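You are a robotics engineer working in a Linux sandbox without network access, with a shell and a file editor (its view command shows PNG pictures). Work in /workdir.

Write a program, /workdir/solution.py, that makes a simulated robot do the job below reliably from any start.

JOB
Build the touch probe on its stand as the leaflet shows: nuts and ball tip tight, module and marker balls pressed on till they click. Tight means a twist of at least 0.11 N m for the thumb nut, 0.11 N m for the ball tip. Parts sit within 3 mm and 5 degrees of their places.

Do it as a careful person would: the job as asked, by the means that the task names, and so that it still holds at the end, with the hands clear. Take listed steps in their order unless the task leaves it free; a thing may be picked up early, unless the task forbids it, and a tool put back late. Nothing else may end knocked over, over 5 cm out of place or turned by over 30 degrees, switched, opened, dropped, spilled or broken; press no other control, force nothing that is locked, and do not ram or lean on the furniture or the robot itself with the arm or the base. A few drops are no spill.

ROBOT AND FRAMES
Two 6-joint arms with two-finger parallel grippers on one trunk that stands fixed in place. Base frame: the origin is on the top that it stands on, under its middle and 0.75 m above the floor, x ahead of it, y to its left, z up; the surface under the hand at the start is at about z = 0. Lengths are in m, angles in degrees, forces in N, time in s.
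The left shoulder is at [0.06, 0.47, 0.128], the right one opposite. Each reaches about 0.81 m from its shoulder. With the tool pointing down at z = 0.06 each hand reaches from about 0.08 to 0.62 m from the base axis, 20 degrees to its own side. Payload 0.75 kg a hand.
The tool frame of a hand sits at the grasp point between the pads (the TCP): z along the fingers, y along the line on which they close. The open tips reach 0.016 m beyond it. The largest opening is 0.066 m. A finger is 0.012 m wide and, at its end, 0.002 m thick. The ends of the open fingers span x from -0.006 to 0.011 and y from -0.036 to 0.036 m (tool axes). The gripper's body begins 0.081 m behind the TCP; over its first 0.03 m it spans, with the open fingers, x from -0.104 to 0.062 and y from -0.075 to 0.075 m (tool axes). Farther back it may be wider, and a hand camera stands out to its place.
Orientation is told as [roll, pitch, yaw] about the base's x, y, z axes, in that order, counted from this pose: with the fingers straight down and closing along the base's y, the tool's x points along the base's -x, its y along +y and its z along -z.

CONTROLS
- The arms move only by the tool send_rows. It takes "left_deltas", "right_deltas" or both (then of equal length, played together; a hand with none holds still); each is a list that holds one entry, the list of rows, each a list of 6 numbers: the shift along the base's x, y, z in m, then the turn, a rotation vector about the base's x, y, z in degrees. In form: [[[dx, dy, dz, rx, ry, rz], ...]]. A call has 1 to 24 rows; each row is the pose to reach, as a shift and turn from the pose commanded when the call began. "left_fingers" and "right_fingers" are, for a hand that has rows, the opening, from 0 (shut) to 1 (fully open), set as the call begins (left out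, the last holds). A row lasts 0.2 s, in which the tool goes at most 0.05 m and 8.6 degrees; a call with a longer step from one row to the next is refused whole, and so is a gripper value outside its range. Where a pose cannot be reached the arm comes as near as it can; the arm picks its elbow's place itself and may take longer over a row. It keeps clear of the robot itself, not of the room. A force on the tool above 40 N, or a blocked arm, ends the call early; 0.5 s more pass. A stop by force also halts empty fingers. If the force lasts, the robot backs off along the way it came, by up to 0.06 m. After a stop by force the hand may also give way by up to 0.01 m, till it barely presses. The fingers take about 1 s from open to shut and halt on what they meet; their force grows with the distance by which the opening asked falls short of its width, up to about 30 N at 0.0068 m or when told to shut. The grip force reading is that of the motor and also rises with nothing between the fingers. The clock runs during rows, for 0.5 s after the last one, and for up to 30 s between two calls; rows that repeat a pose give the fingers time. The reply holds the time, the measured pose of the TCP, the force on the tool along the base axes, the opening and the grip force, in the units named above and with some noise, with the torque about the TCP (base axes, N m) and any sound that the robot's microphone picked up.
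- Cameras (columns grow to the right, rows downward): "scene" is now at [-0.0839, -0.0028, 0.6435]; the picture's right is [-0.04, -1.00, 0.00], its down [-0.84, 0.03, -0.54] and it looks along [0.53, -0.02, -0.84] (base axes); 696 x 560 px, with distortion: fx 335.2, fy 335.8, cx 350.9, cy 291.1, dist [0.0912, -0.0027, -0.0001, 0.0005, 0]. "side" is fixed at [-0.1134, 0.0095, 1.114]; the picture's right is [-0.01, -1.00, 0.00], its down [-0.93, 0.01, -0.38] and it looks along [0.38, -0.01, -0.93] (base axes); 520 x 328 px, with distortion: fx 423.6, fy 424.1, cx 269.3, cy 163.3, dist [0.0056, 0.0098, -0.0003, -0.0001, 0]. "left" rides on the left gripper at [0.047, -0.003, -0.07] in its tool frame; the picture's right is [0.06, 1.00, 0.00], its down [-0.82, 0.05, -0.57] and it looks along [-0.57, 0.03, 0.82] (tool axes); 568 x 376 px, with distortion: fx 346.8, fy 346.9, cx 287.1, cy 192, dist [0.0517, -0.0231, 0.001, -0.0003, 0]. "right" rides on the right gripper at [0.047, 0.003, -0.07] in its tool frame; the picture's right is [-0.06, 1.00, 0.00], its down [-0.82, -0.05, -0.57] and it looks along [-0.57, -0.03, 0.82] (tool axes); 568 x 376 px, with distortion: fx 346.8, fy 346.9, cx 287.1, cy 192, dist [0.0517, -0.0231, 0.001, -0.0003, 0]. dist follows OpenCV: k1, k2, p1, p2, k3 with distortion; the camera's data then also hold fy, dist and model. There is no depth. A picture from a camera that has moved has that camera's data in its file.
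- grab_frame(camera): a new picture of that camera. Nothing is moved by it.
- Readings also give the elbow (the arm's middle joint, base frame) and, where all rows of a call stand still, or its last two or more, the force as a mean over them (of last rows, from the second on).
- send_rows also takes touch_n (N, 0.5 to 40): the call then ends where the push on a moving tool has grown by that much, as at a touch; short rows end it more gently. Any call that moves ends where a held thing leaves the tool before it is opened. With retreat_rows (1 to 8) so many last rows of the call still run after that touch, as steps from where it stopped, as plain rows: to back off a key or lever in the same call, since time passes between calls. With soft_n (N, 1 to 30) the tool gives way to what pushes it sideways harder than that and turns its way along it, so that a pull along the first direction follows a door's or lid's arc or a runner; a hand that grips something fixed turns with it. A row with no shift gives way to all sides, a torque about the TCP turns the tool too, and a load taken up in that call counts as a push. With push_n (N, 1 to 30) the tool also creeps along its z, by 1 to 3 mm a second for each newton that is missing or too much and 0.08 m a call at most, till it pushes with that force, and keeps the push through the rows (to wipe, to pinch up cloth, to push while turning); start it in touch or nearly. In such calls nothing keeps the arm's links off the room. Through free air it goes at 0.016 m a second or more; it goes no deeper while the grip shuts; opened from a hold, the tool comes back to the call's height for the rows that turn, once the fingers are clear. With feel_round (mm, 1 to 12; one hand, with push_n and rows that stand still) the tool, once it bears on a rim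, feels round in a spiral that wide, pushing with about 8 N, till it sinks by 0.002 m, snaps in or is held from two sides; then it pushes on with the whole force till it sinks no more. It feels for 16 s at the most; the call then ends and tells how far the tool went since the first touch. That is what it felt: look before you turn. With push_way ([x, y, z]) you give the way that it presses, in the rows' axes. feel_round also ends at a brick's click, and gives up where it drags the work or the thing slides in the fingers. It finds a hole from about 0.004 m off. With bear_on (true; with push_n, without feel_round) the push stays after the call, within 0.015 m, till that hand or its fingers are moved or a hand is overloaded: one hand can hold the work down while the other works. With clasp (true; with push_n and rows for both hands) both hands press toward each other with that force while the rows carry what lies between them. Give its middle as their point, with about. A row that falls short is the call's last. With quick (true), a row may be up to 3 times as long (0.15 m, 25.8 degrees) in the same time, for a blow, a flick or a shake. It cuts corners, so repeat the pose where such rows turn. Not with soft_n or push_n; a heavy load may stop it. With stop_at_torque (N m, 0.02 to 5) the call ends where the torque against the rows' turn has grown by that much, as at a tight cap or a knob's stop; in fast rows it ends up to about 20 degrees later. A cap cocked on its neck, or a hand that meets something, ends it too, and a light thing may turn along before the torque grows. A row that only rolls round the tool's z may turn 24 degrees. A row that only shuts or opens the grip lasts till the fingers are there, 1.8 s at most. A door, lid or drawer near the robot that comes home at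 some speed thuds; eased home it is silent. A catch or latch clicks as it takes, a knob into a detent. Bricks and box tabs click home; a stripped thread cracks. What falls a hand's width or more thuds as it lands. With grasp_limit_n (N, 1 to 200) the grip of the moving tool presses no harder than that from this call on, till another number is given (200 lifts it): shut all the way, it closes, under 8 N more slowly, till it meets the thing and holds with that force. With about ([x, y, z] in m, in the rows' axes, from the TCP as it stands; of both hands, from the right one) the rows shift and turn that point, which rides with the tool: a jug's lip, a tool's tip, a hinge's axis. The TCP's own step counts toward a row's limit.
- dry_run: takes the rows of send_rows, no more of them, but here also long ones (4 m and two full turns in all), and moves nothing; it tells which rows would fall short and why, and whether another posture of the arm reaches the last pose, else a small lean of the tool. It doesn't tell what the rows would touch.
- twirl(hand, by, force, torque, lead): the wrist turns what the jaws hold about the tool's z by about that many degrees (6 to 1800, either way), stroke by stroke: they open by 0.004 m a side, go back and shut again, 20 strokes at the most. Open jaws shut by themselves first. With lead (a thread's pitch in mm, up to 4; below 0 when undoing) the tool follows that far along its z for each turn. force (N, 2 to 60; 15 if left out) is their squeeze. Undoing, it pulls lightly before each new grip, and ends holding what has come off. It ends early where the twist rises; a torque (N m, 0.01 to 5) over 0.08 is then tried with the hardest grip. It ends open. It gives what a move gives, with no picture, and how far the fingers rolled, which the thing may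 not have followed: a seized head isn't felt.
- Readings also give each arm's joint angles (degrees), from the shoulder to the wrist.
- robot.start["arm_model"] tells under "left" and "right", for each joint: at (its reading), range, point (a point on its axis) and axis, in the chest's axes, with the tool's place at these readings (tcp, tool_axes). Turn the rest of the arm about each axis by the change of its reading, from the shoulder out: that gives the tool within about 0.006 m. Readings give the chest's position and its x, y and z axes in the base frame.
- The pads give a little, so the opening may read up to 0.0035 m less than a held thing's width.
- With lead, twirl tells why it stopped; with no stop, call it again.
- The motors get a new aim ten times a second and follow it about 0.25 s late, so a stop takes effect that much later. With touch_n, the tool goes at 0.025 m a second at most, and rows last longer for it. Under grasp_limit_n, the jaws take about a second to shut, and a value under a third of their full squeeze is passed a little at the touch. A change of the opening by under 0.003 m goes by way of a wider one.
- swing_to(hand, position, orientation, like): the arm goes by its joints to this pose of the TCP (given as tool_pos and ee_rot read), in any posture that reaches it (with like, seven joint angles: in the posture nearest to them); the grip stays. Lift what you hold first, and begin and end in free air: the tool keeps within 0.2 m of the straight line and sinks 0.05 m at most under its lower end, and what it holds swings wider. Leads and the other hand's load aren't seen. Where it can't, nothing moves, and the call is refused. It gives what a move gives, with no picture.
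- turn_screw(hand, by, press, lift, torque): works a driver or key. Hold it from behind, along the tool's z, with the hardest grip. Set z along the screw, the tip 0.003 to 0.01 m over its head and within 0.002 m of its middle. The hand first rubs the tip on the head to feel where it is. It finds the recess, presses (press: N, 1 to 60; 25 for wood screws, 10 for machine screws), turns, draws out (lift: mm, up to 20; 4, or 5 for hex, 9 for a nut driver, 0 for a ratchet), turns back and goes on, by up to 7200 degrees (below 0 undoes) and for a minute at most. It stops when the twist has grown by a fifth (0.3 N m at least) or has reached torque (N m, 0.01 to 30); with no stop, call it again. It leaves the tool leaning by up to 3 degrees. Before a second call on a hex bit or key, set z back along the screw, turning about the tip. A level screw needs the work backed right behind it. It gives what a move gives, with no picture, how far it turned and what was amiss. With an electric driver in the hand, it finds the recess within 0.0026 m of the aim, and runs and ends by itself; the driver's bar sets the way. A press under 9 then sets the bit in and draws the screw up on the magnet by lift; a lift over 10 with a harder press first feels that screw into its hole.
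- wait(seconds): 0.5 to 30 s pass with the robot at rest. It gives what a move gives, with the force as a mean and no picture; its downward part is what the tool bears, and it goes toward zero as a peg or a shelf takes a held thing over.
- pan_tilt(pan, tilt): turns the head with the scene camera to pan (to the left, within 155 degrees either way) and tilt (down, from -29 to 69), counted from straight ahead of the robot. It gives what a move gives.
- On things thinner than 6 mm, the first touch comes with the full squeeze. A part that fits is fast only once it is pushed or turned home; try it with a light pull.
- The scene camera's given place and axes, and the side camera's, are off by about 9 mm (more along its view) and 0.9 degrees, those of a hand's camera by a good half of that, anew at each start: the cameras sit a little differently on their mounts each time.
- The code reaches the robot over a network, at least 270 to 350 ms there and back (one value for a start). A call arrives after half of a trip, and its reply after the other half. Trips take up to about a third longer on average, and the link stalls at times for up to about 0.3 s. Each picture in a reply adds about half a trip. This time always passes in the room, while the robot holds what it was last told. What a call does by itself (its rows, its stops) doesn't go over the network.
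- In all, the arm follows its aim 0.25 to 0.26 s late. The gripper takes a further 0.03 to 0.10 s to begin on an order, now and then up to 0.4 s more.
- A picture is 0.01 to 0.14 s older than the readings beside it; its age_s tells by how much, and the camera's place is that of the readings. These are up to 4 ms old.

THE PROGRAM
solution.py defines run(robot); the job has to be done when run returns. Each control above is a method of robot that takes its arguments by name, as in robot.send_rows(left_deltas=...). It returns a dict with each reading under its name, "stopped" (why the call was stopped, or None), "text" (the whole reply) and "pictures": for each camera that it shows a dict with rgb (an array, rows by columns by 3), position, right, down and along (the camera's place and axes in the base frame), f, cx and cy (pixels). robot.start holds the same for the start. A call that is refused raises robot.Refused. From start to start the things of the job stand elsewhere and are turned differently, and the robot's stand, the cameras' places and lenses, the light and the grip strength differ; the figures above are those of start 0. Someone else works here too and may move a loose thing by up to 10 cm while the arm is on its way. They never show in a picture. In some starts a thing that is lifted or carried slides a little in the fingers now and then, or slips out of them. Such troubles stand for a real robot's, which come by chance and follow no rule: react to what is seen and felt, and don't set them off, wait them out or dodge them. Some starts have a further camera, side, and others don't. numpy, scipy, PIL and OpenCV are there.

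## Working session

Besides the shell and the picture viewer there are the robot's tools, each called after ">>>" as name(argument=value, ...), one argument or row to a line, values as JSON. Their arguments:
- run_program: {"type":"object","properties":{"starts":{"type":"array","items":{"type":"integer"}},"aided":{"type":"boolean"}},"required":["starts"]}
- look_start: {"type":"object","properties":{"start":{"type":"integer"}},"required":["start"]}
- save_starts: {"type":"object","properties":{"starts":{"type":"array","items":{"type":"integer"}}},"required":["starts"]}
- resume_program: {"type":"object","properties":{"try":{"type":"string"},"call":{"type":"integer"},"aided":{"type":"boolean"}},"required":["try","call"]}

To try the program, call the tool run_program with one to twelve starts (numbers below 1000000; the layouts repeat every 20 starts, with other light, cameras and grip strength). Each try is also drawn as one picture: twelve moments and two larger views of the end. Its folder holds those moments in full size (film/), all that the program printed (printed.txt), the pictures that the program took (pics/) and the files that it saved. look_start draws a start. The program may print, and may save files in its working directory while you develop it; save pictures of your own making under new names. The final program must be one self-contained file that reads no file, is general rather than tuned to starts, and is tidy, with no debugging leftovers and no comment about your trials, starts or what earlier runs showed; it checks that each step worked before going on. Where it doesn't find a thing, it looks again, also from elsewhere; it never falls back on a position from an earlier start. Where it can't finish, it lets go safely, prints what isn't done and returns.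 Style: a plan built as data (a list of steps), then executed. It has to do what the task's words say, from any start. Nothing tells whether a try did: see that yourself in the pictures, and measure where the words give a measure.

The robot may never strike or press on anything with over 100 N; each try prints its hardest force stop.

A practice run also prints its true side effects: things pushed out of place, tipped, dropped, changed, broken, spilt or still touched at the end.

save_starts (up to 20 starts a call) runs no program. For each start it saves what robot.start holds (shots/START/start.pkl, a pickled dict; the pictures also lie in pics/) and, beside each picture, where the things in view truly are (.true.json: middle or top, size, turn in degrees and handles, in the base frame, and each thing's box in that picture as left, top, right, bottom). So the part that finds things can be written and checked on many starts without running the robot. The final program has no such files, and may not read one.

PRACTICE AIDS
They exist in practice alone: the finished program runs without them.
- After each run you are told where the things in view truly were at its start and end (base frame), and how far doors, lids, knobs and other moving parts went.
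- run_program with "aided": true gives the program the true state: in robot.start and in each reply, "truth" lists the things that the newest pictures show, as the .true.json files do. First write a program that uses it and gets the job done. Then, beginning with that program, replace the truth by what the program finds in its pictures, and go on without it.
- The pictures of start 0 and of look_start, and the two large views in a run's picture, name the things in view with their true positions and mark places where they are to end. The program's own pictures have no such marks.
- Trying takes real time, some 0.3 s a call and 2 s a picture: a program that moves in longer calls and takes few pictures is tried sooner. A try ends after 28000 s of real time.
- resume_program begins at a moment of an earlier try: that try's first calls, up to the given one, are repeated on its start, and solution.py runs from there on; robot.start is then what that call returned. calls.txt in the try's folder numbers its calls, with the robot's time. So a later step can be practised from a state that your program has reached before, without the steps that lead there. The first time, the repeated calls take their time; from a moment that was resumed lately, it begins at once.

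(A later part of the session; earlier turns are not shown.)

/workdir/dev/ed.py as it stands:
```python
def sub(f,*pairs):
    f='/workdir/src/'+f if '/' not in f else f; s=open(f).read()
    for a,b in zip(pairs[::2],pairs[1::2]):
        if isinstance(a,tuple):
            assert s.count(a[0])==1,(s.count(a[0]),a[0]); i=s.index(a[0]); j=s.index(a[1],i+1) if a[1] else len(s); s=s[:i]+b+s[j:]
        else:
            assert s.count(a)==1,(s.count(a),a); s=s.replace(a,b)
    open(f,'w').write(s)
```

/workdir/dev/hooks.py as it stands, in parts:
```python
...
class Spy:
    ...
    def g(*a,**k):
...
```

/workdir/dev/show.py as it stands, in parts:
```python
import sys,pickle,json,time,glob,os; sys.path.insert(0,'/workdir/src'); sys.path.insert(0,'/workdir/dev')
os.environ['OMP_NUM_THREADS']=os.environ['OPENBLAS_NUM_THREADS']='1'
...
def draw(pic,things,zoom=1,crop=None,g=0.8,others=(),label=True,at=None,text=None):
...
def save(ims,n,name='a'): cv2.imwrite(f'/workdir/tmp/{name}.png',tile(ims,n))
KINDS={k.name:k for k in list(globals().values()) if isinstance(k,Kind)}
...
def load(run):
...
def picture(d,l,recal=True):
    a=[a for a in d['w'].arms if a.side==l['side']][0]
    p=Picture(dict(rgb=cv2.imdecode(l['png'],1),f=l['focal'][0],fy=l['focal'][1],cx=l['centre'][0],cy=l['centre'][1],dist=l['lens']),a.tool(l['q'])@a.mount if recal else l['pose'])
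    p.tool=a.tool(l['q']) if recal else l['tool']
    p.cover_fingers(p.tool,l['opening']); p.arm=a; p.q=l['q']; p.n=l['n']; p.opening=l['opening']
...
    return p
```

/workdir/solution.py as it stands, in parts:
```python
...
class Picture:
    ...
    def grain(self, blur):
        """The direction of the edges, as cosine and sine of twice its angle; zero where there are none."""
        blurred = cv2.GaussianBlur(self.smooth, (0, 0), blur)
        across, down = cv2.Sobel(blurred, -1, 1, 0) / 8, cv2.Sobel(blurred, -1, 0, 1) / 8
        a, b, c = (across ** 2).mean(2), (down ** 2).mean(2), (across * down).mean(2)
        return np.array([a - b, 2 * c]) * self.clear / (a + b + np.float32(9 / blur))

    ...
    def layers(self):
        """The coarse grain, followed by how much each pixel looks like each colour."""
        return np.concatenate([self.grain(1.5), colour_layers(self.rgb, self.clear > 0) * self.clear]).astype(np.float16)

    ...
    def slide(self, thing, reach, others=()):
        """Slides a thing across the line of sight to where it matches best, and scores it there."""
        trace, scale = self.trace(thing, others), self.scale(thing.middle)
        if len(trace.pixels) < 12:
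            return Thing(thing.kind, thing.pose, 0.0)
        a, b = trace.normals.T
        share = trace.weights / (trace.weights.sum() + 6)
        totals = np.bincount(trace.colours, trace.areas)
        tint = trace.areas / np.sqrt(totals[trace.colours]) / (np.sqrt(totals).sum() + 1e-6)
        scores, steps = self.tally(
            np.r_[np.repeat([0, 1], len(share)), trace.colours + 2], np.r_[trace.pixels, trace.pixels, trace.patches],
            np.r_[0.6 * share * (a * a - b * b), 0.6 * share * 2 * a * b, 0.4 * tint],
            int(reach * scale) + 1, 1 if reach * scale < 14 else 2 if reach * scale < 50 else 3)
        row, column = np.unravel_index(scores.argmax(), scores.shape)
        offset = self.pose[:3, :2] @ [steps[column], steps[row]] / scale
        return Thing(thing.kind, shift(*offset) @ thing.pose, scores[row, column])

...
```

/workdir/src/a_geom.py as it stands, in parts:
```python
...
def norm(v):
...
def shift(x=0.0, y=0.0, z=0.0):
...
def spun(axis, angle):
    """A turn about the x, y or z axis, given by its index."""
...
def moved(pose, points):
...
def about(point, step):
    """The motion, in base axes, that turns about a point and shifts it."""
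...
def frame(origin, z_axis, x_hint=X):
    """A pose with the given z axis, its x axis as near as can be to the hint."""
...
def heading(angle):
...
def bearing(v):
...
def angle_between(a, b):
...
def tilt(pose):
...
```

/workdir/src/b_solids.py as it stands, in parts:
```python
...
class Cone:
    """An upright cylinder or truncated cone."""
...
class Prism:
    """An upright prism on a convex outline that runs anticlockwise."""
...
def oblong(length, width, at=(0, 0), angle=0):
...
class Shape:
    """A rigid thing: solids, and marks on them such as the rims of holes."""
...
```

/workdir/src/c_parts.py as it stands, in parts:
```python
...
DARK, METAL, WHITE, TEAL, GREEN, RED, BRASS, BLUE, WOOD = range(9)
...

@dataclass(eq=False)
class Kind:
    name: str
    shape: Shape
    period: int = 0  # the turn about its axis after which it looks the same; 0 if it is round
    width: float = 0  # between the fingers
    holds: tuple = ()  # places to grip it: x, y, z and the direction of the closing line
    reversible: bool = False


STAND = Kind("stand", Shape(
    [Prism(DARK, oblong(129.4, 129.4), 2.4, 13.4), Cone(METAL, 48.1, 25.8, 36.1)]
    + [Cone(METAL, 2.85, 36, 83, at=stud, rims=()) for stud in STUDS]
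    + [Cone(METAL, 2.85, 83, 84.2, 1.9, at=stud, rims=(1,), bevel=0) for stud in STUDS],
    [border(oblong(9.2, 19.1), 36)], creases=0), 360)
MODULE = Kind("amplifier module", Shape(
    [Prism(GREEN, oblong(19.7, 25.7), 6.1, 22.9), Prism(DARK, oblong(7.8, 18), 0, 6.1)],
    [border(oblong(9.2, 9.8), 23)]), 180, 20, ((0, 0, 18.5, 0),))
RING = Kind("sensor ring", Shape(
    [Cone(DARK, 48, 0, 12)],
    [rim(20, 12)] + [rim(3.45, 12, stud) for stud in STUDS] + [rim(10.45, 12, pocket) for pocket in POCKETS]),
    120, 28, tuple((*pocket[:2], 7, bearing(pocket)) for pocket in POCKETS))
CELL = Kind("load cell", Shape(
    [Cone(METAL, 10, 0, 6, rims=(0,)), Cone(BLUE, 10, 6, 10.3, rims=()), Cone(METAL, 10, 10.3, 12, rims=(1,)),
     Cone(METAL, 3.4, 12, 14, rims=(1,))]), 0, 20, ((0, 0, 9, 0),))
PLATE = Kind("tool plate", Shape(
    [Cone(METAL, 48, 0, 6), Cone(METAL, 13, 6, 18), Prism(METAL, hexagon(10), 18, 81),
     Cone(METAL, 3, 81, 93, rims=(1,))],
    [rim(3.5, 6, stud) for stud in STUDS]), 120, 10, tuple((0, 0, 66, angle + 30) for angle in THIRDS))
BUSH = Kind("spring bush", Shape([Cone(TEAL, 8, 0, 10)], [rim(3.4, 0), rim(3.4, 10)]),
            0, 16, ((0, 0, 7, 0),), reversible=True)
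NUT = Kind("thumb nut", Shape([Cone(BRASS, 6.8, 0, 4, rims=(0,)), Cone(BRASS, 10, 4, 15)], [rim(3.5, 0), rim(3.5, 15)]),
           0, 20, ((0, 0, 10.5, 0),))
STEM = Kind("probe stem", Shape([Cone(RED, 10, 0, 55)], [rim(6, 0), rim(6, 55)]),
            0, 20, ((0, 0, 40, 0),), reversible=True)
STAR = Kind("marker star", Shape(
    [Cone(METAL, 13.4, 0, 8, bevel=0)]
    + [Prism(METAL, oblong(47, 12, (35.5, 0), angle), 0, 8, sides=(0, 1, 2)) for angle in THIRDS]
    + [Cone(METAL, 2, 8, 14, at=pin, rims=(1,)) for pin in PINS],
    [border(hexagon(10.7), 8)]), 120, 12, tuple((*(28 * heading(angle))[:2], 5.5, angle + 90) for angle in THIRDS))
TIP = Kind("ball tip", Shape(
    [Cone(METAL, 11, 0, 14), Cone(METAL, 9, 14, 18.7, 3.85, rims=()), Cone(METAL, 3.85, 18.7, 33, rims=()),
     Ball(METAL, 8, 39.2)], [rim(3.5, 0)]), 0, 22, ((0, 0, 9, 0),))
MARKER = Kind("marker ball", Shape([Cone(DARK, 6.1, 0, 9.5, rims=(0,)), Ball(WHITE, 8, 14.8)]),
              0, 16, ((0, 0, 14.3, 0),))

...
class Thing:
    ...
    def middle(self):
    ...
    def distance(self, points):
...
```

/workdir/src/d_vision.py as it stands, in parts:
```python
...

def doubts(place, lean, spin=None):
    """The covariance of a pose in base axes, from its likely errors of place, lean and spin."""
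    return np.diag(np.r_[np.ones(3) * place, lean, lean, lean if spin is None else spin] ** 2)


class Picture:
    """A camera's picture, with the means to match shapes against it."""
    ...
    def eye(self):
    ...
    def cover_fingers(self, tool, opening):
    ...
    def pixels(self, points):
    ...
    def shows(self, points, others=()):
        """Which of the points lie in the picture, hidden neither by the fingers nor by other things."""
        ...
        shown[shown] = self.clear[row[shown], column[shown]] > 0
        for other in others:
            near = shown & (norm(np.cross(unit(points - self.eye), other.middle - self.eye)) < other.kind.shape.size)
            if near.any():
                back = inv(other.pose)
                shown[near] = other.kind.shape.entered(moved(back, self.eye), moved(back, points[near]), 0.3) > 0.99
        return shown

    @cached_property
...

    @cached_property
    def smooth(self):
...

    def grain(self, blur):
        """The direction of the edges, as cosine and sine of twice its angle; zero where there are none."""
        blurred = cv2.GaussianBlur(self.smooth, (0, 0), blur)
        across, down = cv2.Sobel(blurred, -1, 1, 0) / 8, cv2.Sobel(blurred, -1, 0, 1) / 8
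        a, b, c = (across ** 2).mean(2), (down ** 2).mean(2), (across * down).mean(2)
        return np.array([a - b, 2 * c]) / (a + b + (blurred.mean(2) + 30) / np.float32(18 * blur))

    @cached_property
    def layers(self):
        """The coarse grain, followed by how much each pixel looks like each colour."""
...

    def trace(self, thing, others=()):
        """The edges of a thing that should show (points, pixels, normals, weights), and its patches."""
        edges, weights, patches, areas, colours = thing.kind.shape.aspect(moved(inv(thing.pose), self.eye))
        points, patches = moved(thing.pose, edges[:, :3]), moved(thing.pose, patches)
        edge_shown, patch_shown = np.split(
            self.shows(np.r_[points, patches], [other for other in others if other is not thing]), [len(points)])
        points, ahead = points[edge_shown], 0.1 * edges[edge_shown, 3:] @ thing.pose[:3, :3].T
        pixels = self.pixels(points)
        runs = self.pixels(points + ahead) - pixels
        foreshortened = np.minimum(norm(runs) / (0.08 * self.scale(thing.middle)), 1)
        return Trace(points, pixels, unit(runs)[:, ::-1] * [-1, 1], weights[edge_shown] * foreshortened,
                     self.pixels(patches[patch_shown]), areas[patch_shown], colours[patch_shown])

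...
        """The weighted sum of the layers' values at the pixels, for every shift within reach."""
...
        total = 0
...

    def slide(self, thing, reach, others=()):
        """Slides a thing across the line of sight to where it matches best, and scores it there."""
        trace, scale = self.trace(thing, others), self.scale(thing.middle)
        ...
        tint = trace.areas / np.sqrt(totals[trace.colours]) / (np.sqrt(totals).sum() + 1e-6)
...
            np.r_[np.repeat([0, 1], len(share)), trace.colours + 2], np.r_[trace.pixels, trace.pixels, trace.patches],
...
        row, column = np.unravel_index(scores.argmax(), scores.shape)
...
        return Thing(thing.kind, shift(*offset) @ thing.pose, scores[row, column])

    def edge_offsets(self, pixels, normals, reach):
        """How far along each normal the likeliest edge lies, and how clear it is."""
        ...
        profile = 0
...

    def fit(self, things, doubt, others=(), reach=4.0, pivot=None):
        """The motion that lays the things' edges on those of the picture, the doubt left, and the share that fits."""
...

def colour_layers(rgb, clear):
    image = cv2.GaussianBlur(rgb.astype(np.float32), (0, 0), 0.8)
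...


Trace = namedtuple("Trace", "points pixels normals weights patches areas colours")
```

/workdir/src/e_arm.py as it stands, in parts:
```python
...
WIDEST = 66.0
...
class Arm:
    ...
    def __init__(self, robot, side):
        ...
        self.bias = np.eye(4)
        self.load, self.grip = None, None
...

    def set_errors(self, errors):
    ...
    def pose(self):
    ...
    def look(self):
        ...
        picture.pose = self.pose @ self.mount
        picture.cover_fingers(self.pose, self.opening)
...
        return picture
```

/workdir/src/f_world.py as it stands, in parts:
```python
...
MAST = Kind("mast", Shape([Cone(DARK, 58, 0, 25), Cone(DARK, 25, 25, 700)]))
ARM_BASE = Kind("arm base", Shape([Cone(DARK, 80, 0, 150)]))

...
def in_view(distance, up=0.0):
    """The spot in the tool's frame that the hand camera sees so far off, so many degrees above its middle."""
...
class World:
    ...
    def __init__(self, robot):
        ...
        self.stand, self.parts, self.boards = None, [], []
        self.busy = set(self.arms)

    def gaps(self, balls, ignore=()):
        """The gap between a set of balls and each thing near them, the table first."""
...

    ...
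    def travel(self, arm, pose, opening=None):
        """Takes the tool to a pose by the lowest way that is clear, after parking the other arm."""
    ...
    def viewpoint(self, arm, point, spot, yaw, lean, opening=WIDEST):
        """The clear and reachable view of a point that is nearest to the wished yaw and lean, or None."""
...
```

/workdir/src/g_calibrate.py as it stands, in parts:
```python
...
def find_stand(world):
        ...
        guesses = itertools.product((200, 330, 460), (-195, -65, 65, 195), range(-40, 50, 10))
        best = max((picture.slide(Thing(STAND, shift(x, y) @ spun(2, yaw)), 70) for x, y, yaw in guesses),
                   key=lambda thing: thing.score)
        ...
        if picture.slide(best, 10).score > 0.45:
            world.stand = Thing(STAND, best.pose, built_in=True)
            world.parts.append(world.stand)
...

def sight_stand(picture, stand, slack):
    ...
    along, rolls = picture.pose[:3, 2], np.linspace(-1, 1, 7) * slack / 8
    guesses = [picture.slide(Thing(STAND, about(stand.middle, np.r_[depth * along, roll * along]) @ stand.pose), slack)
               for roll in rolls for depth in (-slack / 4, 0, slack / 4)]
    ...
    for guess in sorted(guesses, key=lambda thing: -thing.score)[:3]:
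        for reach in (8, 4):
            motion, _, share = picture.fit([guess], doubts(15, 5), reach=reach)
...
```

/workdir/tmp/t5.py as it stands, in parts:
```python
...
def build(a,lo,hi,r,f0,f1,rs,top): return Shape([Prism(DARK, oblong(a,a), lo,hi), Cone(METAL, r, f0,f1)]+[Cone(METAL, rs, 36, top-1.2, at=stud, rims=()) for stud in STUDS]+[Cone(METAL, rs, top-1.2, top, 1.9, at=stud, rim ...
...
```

View /workdir/tmp/a.png

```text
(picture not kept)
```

```bash
cd /workdir
python - <<'E'
import sys; sys.path.insert(0,'/workdir/dev')
from ed import sub
sub('d_vision.py',('    def tally(','    def slide('),'''    def tally(self, layers, pixels, weights, reach):
        """The weighted sum of the layers' values at the pixels, for every shift within reach."""
        spots = np.round(pixels[:, ::-1]).astype(int)
        low, high, shape = spots.min(0) - reach, spots.max(0) + reach + 1, np.array(self.clear.shape)
        inside = tuple(slice(a, b) for a, b in zip(np.maximum(low, 0), high))
        padding = np.maximum([-low, high - shape], 0).T.ravel()
        total = 0
        for layer in set(layers):
            kernel = np.zeros(high - low - 2 * reach, np.float32)
            np.add.at(kernel, tuple((spots[layers == layer] - low - reach).T), weights[layers == layer])
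            window = cv2.copyMakeBorder(self.layers[layer][inside].astype(np.float32), *padding, cv2.BORDER_CONSTANT)
            total = total + cv2.matchTemplate(window, kernel, cv2.TM_CCORR) / 100
        return total

''',('        scores, steps = self.tally(','        return Thing(thing.kind, shift(*offset)'),'''        reach = int(reach * scale) + 1
        scores = self.tally(
            np.r_[np.repeat([0, 1], len(share)), trace.colours + 2], np.r_[trace.pixels, trace.pixels, trace.patches],
            np.r_[0.6 * share * (a * a - b * b), 0.6 * share * 2 * a * b, 0.4 * tint], reach)
        row, column = np.unravel_index(scores.argmax(), scores.shape)
        offset = self.pose[:3, :2] @ [column - reach, row - reach] / scale
''',('        return np.concatenate([self.grain(1.5)','\n    def trace'),'''        layers = np.concatenate([self.grain(1.3), colour_layers(self.smooth / 200)])
        return (100 * layers * self.clear).astype(np.int8)
''','2 * c]) * self.clear /','2 * c]) /',
('    @cached_property\n    def smooth','    def grain'),'''    @cached_property
    def cast(self):
        """The camera's colour cast, taken from the white table cloth."""
        colours = self.rgb[self.clear > 0][::7] + 1.0
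        low, high = np.percentile(colours[:, 2], [75, 93])
        cloth = np.median(colours[(colours[:, 2] >= low) & (colours[:, 2] <= high)], 0)
        return cloth / cloth.mean()

    @cached_property
    def smooth(self):
        """The picture, rid of some noise and scaled so that the table cloth is grey and about 200 bright."""
        image = cv2.GaussianBlur((self.rgb / self.cast).astype(np.float32), (0, 0), 0.6)
        return image * np.float32(200 / (np.percentile(image[self.clear > 0][::7].max(1), 85) + 1))

''')
sub('e_arm.py','''        picture.cover_fingers(self.pose, self.opening)
''','''        picture.cover_fingers(self.pose, self.opening)
        self.casts = (self.casts + [picture.cast])[:15]
        picture.cast = np.median(self.casts, 0)
''','''        self.load, self.grip = None, None
''','''        self.load, self.grip = None, None
        self.casts = []
''')
sub('dev/show.py',"p.opening=l['opening']\n","p.opening=l['opening']\n    if not a.casts:\n        a.casts=[None]; a.casts=[picture(d,m).cast for m in d['looks'] if m['side']==l['side'] and m['n']<140][:15]\n    if a.casts and a.casts[0] is not None: p.cast=np.median(a.casts,0)\n")
E
cat > tmp/t.py <<'E'
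import sys,warnings; sys.path.insert(0,'dev')
from show import *
C={}
for k in range(3):
    d=load(f'009_start{k}'); P=[picture(d,l) for l in d['looks'] if l['by']=='main']
    print([np.median(a.casts,0) for a in d['w'].arms])
    T=[Thing(KINDS[t['name']],shift(t['centre'][0]*1e3,t['centre'][1]*1e3,t['foot_top_z'][0]*1e3)@spun(2,t['yaw']+90*('ampl' in t['name']))) for t in d['start']['truth'] if t['tilt']<5]+[d['w'].stand]
    for p in P:
        for t in T:
            if not p.shows(moved(t.pose,t.kind.shape.corners)).all() and t.kind!=STAND: continue
            tr=p.trace(p.slide(t,4)); u=np.round(tr.patches).astype(int)
            for c,v in zip(tr.colours,p.smooth[u[:,1],u[:,0]]): C.setdefault((t.kind.name,c),[]).append(v/200)
        for name,pts in (('wood',[[300+i,330+j,8] for i in(50,70,90,100) for j in (-10,0,10)]),('cloth',[[150+i,j,0] for i in (0,20) for j in (0,30,60,90,120)])):
            pts=np.array(pts,float); u=np.round(p.pixels(pts[p.shows(pts)])).astype(int)
            C.setdefault((name,0),[]).extend(p.smooth[u[:,1],u[:,0]]/200)
for k,v in C.items():
    v=np.array(v); L=np.log(v+0.08); print(k[0],int(k[1]),len(v),*[np.percentile(x,[5,25,50,75,95]) for x in (L[:,0]-L[:,1],L[:,2]-L[:,1],v.max(1))])
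E
python tmp/t.py
```

```text
[array([1.04, 1.01, 0.95]), array([1.08, 1.01, 0.91])]Traceback (most recent call last):
  File "/workdir/tmp/t.py", line 11, in <module>
    tr=p.trace(p.slide(t,4)); u=np.round(tr.patches).astype(int)
               ~~~~~~~^^^^^
  File "/workdir/src/d_vision.py", line 128, in slide
    scores = self.tally(
        np.r_[np.repeat([0, 1], len(share)), trace.colours + 2], np.r_[trace.pixels, trace.pixels, trace.patches],
        np.r_[0.6 * share * (a * a - b * b), 0.6 * share * 2 * a * b, 0.4 * tint], reach)
  File "/workdir/src/d_vision.py", line 114, in tally
    window = cv2.copyMakeBorder(self.layers[layer][inside].astype(np.float32), *padding, cv2.BORDER_CONSTANT)
                                ^^^^^^^^^^^
    val = self.func(instance)
  File "/workdir/src/d_vision.py", line 88, in layers
    layers = np.concatenate([self.grain(1.3), colour_layers(self.smooth / 200)])
                                              ~~~~~~~~~~~~~^^^^^^^^^^^^^^^^^^^
TypeError: colour_layers() missing 1 required positional argument: 'clear'
```

```bash
cd /workdir && python - <<'E'
import sys; sys.path.insert(0,'/workdir/dev')
from ed import sub
sub('d_vision.py',('def colour_layers','\n\nTrace ='),'''def colour_layers(image):
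    """How much each pixel looks like each colour, from -1 to 1."""
    def rising(value, low, high):
        return np.clip(2 * (value - low) / (high - low) - 1, -1, 1)

    logs, bright = np.log(image + 0.08), image.max(2)
    red, blue = logs[..., 0] - logs[..., 1], logs[..., 2] - logs[..., 1]
    grey = rising(np.hypot(red, blue), 0.3, 0.12)
    tests = {DARK: [rising(bright, 0.65, 0.35), grey],
             METAL: [np.maximum(rising(bright, 1.0, 0.65), 0), rising(bright, 0.08, 0.25), np.maximum(grey, -0.5)],
             WHITE: [rising(bright, 0.4, 0.7), grey],
             TEAL: [rising(red, -0.05, -0.3), rising(blue, -0.25, -0.1), rising(blue, 0.3, 0.15)],
             GREEN: [rising(red, -0.05, -0.25), rising(blue, -0.08, -0.25)],
             RED: [rising(red, 0.35, 0.65), rising(red + blue, 0.1, 0.4)],
             BRASS: [rising(blue, -0.35, -0.6), rising(red, -0.1, 0.05)],
             BLUE: [rising(blue, -0.05, 0.2), rising(blue + red, -0.25, -0.05)],
             WOOD: [rising(red - blue, 0.12, 0.3), rising(bright, 0.2, 0.5)]}
    return np.array([np.min(tests[colour], 0) for colour in sorted(tests)])
''')
E
python tmp/t.py
```

```text
[array([1.04, 1.01, 0.95]), array([1.08, 1.01, 0.91])]
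[array([1.05, 1.01, 0.94]), array([1.06, 1.02, 0.92])]
[array([1.06, 1.  , 0.94]), array([1.07, 1.01, 0.92])]
load cell 1 1549 [-0.05 -0.03 -0.01  0.02  0.1 ] [-0.11 -0.03  0.01  0.04  0.09] [0.39 0.45 0.55 0.81 1.41]
load cell 7 151 [-0.24 -0.13 -0.07 -0.03  0.02] [0.02 0.1  0.19 0.28 0.38] [0.26 0.36 0.44 0.54 0.65]
spring bush 3 771 [-0.78 -0.68 -0.58 -0.46 -0.29] [-0.02  0.01  0.02  0.03  0.04] [0.26 0.49 0.55 0.59 0.67]
thumb nut 6 620 [0.09 0.19 0.21 0.23 0.29] [-1.06 -0.94 -0.86 -0.71 -0.49] [0.38 0.46 0.52 0.63 1.09]
stand 0 162 [-0.04 -0.02 -0.01 -0.    0.02] [-0.03  0.    0.01  0.02  0.04] [0.11 0.16 0.2  0.26 0.38]
stand 1 2219 [-0.03 -0.02 -0.01  0.    0.02] [-0.04 -0.01  0.01  0.02  0.04] [0.31 0.4  0.46 0.61 1.05]
wood 0 124 [0.09 0.1  0.11 0.12 0.13] [-0.25 -0.24 -0.23 -0.21 -0.18] [0.58 0.74 0.82 0.86 0.92]
cloth 0 151 [-0.01 -0.   -0.    0.    0.  ] [-0.   -0.    0.    0.    0.01] [0.95 0.98 1.   1.03 1.1 ]
marker ball 0 42 [0.03 0.05 0.08 0.12 0.16] [-0.26 -0.2  -0.14 -0.08 -0.06] [0.08 0.12 0.17 0.27 0.43]
marker ball 2 147 [-0.02 -0.01  0.    0.03  0.06] [-0.12 -0.06 -0.02 -0.    0.01] [0.5  0.64 0.79 0.92 1.09]
ball tip 1 151 [-0.02 -0.    0.02  0.05  0.1 ] [-0.1  -0.05 -0.03 -0.    0.03] [0.36 0.44 0.57 0.79 1.15]
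probe stem 5 84 [0.67 0.82 1.01 1.04 1.08] [-0.12 -0.05 -0.03 -0.01  0.01] [0.53 0.61 0.65 0.73 1.  ]
marker star 1 520 [-0.02 -0.    0.01  0.09  0.12] [-0.23 -0.17 -0.01  0.01  0.04] [0.24 0.45 0.63 0.72 1.02]
amplifier module 4 168 [-0.51 -0.44 -0.36 -0.28 -0.19] [-0.56 -0.35 -0.3  -0.24 -0.19] [0.29 0.43 0.5  0.56 0.68]
tool plate 1 549 [-0.02 -0.    0.    0.01  0.04] [-0.07 -0.03 -0.01 -0.01  0.01] [0.37 0.52 0.6  0.69 1.01]
sensor ring 0 49 [-0.01 -0.    0.01  0.03  0.07] [-0.09 -0.03 -0.    0.01  0.02] [0.04 0.1  0.14 0.15 0.16]
```

```bash
cd /workdir && python - <<'E'
import sys; sys.path.insert(0,'/workdir/dev')
from ed import sub
sub('d_vision.py',('    def slide(','    def edge_offsets'),'''    def scores(self, thing, offsets, others=(), play=0.0):
        """How well a thing's edges and colours match at each of some offsets, give or take the play."""
        trace = self.trace(thing, others)
        if len(trace.pixels) < 12:
            return np.zeros(len(offsets))
        a, b = trace.normals.T
        share = 0.6 * trace.weights / (trace.weights.sum() + 6)
        totals = np.sqrt(np.bincount(trace.colours, trace.areas))
        tint = 0.4 * trace.areas / totals[trace.colours] / (totals.sum() + 1e-6)
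        shifts = np.round(self.pixels(thing.middle + offsets) - self.pixels(thing.middle)).astype(int).clip(-700, 700)
        reach = np.abs(shifts).max() + 2
        scores = self.tally(
            np.r_[np.repeat([0, 1], len(share)), trace.colours + 2], np.r_[trace.pixels, trace.pixels, trace.patches],
            np.r_[share * (a * a - b * b), share * 2 * a * b, tint], reach)
        scores = cv2.dilate(scores, np.ones((1 + 2 * round(play * self.scale(thing.middle)),) * 2, np.uint8))
        return scores[shifts[:, 1] + reach, shifts[:, 0] + reach]

''','\n\nTrace = namedtuple("Trace", "points pixels normals weights patches areas colours")\n','''

def matches(kind, poses, pictures, reach, heights=(0,), others=(), play=0.0):
    """Shifts a kind of thing from each pose to where the pictures match it best; the best comes first."""
    scale = max(picture.scale(poses[0][:3, 3]) for picture in pictures)
    across = np.linspace(-reach, reach, 2 * min(int(reach * scale) + 1, 70) + 1)
    offsets = np.stack(np.meshgrid(across, across, heights), -1).reshape(-1, 3)
    straying = 0.01 * (norm(offsets) / (reach + 1)) ** 2
    found = []
    for pose in poses:
        scores = np.mean([picture.scores(Thing(kind, pose), offsets, others, play) for picture in pictures], 0)
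        found.append(Thing(kind, shift(*offsets[np.argmax(scores - straying)]) @ pose, scores.max()))
    return sorted(found, key=lambda thing: -thing.score)
''','\n\ndef doubts','Trace = namedtuple("Trace", "points pixels normals weights patches areas colours")\n\n\ndef doubts')
sub('g_calibrate.py',('        best = max((picture.slide','            world.stand = Thing'),'''        best = matches(STAND, [shift(x, y) @ spun(2, yaw) for x, y, yaw in guesses], [picture], 70)[0]
        best = matches(STAND, [best.pose], [picture], 15)[0]
        if best.score > 0.4:
''',('    guesses = [picture.slide','        for reach in (8, 4)'),'''    poses = [about(stand.middle, np.r_[depth * along, roll * along]) @ stand.pose
             for roll in rolls for depth in (-slack / 4, 0, slack / 4)]
    fits = []
    for guess in matches(STAND, poses, [picture], slack)[:3]:
''')
sub('c_parts.py','''

@dataclass(eq=False)
class Thing:''','''BOARD = Kind("board", Shape([Prism(WOOD, oblong(269.4, 269.4), 0, 8)], creases=0), 90)
PEGS = (Kind("pegs of kit A", Shape([Prism(DARK, oblong(25, 38, (-60, 70)), 8, 15),
                                     Cone(METAL, 4.5, 8, 18, at=(-60, -55))]), 360),
        Kind("pegs of kit B", Shape([Cone(METAL, 2.4, 8, 14, at=(x, y)) for x in (20, -35) for y in (100, 52.5, 5)]
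                                    + [Cone(METAL, 5, 8, 20, at=(20, -85))]), 360))
KIT = {RING: 1, PLATE: 1, STAR: 1, MODULE: 1, STEM: 1, BUSH: 3, NUT: 3, TIP: 1, CELL: 3, MARKER: 3}


@dataclass(eq=False)
class Thing:''','    reversible: bool = False\n','    rests: tuple = (0,)  # the tilts at which it can rest on a table\n    reversible: bool = False\n',
'180, 20, ((0, 0, 18.5, 0),))','180, 20, ((0, 0, 18.5, 0),), (0, 90, 180, 45))',
"0, 20, ((0, 0, 9, 0),))","0, 20, ((0, 0, 9, 0),), (0, 90, 180))",
"((0, 0, 7, 0),), reversible","((0, 0, 7, 0),), (0, 90), reversible",
"((0, 0, 10.5, 0),))","((0, 0, 10.5, 0),), (0, 90, 180))",
"((0, 0, 40, 0),), reversible","((0, 0, 40, 0),), (0, 90), reversible",
"0, 22, ((0, 0, 9, 0),))","0, 22, ((0, 0, 9, 0),), (0, 95))",
"((0, 0, 14.3, 0),))","((0, 0, 14.3, 0),), (0, 83))")
sub('f_world.py','Shape([Cone(DARK, 80, 0, 150)])','Shape([Cone(DARK, 108, 0, 15), Cone(DARK, 75, 15, 150)])')
E
cat > src/h_survey.py <<'E'
from g_calibrate import *

# ---------------------------------------------------------------- finding the parts

SURVEY = (  # where the left hand looks (x, y) and with which yaw; the right hand mirrors it
    (230, 50, -80), (470, 50, -50), (490, 260, -60), (240, 260, -100), (240, 480, -100), (490, 480, -50),
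    (490, 520, 50), (240, 520, 90), (240, 270, 90), (490, 290, 30), (470, 60, -10), (220, 70, 10))
TABLE = np.stack(np.meshgrid(np.arange(680.0, 60, -1), np.arange(680.0, -680, -1), [0.0], indexing="ij"), -1)[:, :, 0]
SIGNAL_COLOURS = {MODULE: GREEN, STEM: RED, BUSH: TEAL, NUT: BRASS}
LIKELY = 0.42  # the least score of a match worth a closer look


def table_map(pictures, images, height, steepness):
    """Lays images, one for each picture, on the table; the greater the steepness, the more steep views count."""
    total, weight = 0, np.zeros(TABLE.shape[:2], np.float32)
    coarse = cv2.resize(TABLE, None, fx=0.125, fy=0.125, interpolation=cv2.INTER_AREA) + height * Z
    for picture, image in zip(pictures, images):
        share = ((picture.eye[2] - height) / norm(coarse - picture.eye)) ** steepness
        pixels, share = (cv2.resize(layer.astype(np.float32), weight.shape[::-1])
                         for layer in (picture.pixels(coarse), share))
        share *= cv2.remap(picture.clear, pixels, None, cv2.INTER_NEAREST)
        laid = cv2.remap(image, pixels, None, cv2.INTER_LINEAR, borderMode=cv2.BORDER_REPLICATE)
        total, weight = total + np.atleast_3d(laid) * share[..., None], weight + share
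    return total / (weight[..., None] + 1e-30), weight > 1e-9


def overview(pictures):
    """A picture of the table as from far above, put together from the given ones."""
    image, seen = table_map(pictures, [picture.smooth for picture in pictures], 8, 20)
    picture = Picture(dict(rgb=image.clip(0, 255), f=10000, cx=0, cy=0), frame(TABLE[0, 0] + 10008 * Z, -Z, -Y))
    picture.smooth, picture.clear = image, cv2.erode(seen.astype(np.uint8), np.ones((5, 5), np.uint8))
    return picture


def oddness(picture):
    """How much each pixel differs from its surroundings."""
    small = cv2.resize(picture.smooth.clip(0, 255).astype(np.uint8), None, fx=0.25, fy=0.25)
    usual = cv2.resize(cv2.medianBlur(small, 13), picture.clear.shape[::-1])
    return np.minimum(np.abs(picture.smooth - usual).max(2), 60) / 60


def peaks(response, least, count):
    """The places on the table where a response is greatest."""
    response = cv2.GaussianBlur(response.astype(np.float32), (0, 0), 4)
    rows, columns = np.nonzero((response >= cv2.dilate(response, np.ones((15, 15), np.uint8))) & (response > least))
    return TABLE[rows, columns][np.argsort(-response[rows, columns])[:count]]


def resting_poses(world, kind, point, tilts=None, step=20):
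    """Poses in which a kind of thing may rest, with its middle over a point."""
    poses = []
    for lean in tilts or kind.rests:
        if lean % 180:
            turns = [spun(2, yaw) @ spun(1, lean) @ spun(2, spin)
                     for yaw in range(0, 180 if kind.reversible and lean == 90 else 360, step)
                     for spin in range(0, kind.period or 1, 90 if kind.period == 180 else 20)]
        else:
            turns = [spun(2, yaw) @ spun(1, lean)
                     for yaw in np.arange(0, kind.period or 1, min(15, 300 / kind.shape.radius))]
        for rotation in turns:
            thing = Thing(kind, rotation)
            poses.append(shift(*(point - thing.middle)[:2], world.floor(point) - thing.bottom) @ rotation)
    return poses


def best_views(world, pictures, point, size, count=3):
    """The pictures that show a place best: near, whole, and from different sides."""
    around = point + size * np.r_[heading(np.arange(0, 360, 60)), [Z]] + 12 * Z
    shown = {picture: picture.shows(around, [world.stand]).mean() for picture in pictures}
    chosen = []
    for _ in range(count):
        def merit(picture):
            apart = min([angle_between(picture.eye - point, other.eye - point) for other in chosen] + [35])
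            return shown[picture] ** 3 * (apart + 8) * (min(angle_between(picture.eye - point, Z), 30) + 25) \
                * picture.scale(point) ** 1.5
        left = [picture for picture in pictures if picture not in chosen and shown[picture] > 0.6]
        chosen += sorted(left, key=merit)[-1:]
    return chosen


def overlaps(thing, others):
    core = moved(thing.pose, 0.5 * (thing.kind.shape.corners[::4] + thing.kind.shape.middle))
    return any(other.distance(core).min() < 0 for other in others)


def find_boards(world, pictures, above):
    for point in peaks(cv2.blur(above.layers[WOOD + 2].astype(np.float32), (230, 230)), 20, 12):
        if any(norm(point - board.middle) < 200 for board in world.boards):
            continue
        board = matches(BOARD, resting_poses(world, BOARD, point), [above], 60)[0]
        if board.score > 0.55 and not overlaps(board, world.boards):
            board.pose = above.fit([board], np.diag([9, 9, 1e-4, 1e-4, 1e-4, 4]))[0] @ board.pose
            turns = [board.pose @ spun(2, yaw) for yaw in range(0, 360, 90)]
            near = sorted(pictures, key=lambda picture: norm(picture.eye - board.middle))[:8]
            world.fixtures.append(max((matches(kind, turns, near, 2)[0] for kind in PEGS), key=lambda pegs: pegs.score))
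            world.boards.append(board)


def find_parts(world, pictures, above, kinds):
    """Adds to the world those parts of the given kinds that it lacks and the pictures show."""
    def lacking(kind):
        return KIT[kind] - sum(part.kind is kind for part in world.parts)

    def recognise(kind, point):
        views = best_views(world, pictures, point, 0.8 * kind.shape.radius)
        if not views:
            return Thing(kind, shift(*point), 0.0)
        return matches(kind, resting_poses(world, kind, point), views, min(0.8 * kind.shape.size, 20), (-4, 0, 4, 8),
                       [world.stand], play=0.8)[0]

    def admit(candidates):
        for thing in sorted(candidates, key=lambda thing: -thing.score):
            if thing.score > LIKELY and not overlaps(thing, world.parts + world.fixtures + spare):
                (world.parts if lacking(thing.kind) else spare).append(thing)

    spare, wanted = [], [kind for kind in KIT if kind in kinds and lacking(kind)]
    for kind in wanted:
        if kind in SIGNAL_COLOURS:
            admit([recognise(kind, point) for point in peaks(above.layers[SIGNAL_COLOURS[kind] + 2], -50, 10)])
        elif kind.shape.radius > 30:
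            guesses = [matches(kind, resting_poses(world, kind, np.array([360, y, 0]))[::1 if kind is STAR else 5],
                               [above], 220)[0] for y in range(-440, 441, 220)]
            admit([recognise(kind, guess.middle * [1, 1, 0]) for guess in guesses])
    if {TIP, CELL, MARKER} & set(wanted):
        odd = table_map(pictures, [oddness(picture) for picture in pictures], 13, 2)[0]
        points = [point for point in peaks(odd, 0.2, 400)
                  if min(thing.distance(point + 10 * Z) for thing in world.parts + world.fixtures) > 4]
        admit([recognise(kind, point) for point in points[:45] for kind in (TIP, CELL, MARKER)])


def survey(world):
    """Looks over the whole table with both hands and finds the loose parts anew."""
    pictures = []
    for arm in sorted(world.arms, key=lambda arm: arm not in world.busy):
        side = np.sign(arm.linkage.shoulder[1])
        for x, y, yaw in SURVEY:
            pose = world.viewpoint(arm, np.array([x, side * y, 0]), in_view(300, 3), side * yaw + world.whim(25), 10)
            if pose is not None:
                world.travel(arm, pose, WIDEST)
                pictures.append(arm.look())
    above = overview(pictures)
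    if not world.boards:
        find_boards(world, pictures, above)
    world.parts = [part for part in world.parts if part.built_in]
    find_parts(world, pictures, above, KIT)
E
python - <<'E'
import sys; sys.path.insert(0,'/workdir/dev')
from ed import sub
sub('f_world.py','''    def gaps(self''','''    def whim(self, size):
        """A random amount, so that a thing tried again isn't tried in just the same way."""
        return self.chance.uniform(-size, size)

    def floor(self, point):
        """The height of the table or board under a point."""
        return BOARD.shape.height * any(board.distance(np.r_[point[:2], 4]) < 0 for board in self.boards)

    def gaps(self''','''        self.busy = set(self.arms)
''','''        self.busy = set(self.arms)
        self.chance = np.random.default_rng(0)
''')
E
cat > dev/t_detect.py <<'E'
import sys,warnings; sys.path.insert(0,'/workdir/dev')
from show import *
import h_survey
ims=[]
_m=h_survey.matches
for run in sys.argv[1:]:
    ALL=[]
    def m(*a,**k):
        r=_m(*a,**k)
        if 'play' in k: ALL.append(r[0])
        return r
    h_survey.matches=m
    d=load(run); w=d['w']; w.parts=w.parts[:1]; P=[picture(d,l) for l in d['looks'] if l['by'] in('main','survey')][:24]
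    t0=time.time(); above=overview(P); t1=time.time(); find_boards(w,P,above); t2=time.time(); find_parts(w,P,above,KIT)
    print(run,'times',round(t1-t0),round(t2-t1),round(time.time()-t2),'n',len(w.parts)-1,[(t.kind.name[-1],round(float(t.score),2),round(bearing(t.pose[:3,0]))) for t in w.boards+w.fixtures[3:]])
    E=[]
    for t in d['start']['truth']:
        c=np.array(t['centre'])*1000; g=min([p for p in w.parts if p.kind.name==t['name']] or [w.stand],key=lambda p:norm(p.middle-c))
        tl=tilt(g.pose); e=g.middle-c; dt=min(abs(tl-t['tilt']),abs(180-tl-t['tilt']) if g.kind.reversible else 999)
        if norm(e)>(6 if g.kind is not STAR else 18) or dt>12: print('   off',t['name'],c,e,round(tl),t['tilt'],round(float(g.score),2))
    print('   low',{k.name.split()[-1][:4]:round(min([float(p.score) for p in w.parts if p.kind is k] or [0]),2) for k in KIT})
    F=[t for t in ALL if t not in w.parts and not overlaps(t,w.parts)]
    print('   false',[(t.kind.name.split()[-1],round(float(t.score),2),t.middle[:2].astype(int).tolist()) for t in sorted(F,key=lambda t:-t.score)[:4]])
    ims.append(draw(above,w.parts+w.boards+w.fixtures[3:],g=1)[50:590])
save(ims[:3],1)
E
python dev/t_detect.py 009_start0 009_start1 009_start2
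```

```text
Traceback (most recent call last):
  File "/workdir/dev/t_detect.py", line 14, in <module>
    t0=time.time(); above=overview(P); t1=time.time(); find_boards(w,P,above); t2=time.time(); find_parts(w,P,above,KIT)
                                                                                               ~~~~~~~~~~^^^^^^^^^^^^^^^
  File "/workdir/src/h_survey.py", line 123, in find_parts
    admit([recognise(kind, guess.middle * [1, 1, 0]) for guess in guesses])
           ~~~~~~~~~^^^^^^^^^^^^^^^^^^^^^^^^^^^^^^^^
  File "/workdir/src/h_survey.py", line 105, in recognise
    views = best_views(world, pictures, point, 0.8 * kind.shape.radius)
  File "/workdir/src/h_survey.py", line 69, in best_views
    shown = {picture: picture.shows(around, [world.stand]).mean() for picture in pictures}
                      ~~~~~~~~~~~~~^^^^^^^^^^^^^^^^^^^^^^^
  File "/workdir/src/d_vision.py", line 62, in shows
    shown[near] = other.kind.shape.entered(moved(back, self.eye), moved(back, points[near]), 0.3) > 0.99
    ~~~~~^^^^^^
TypeError: NumPy boolean array indexing assignment requires a 0 or 1-dimensional input, input has 2 dimensions
```

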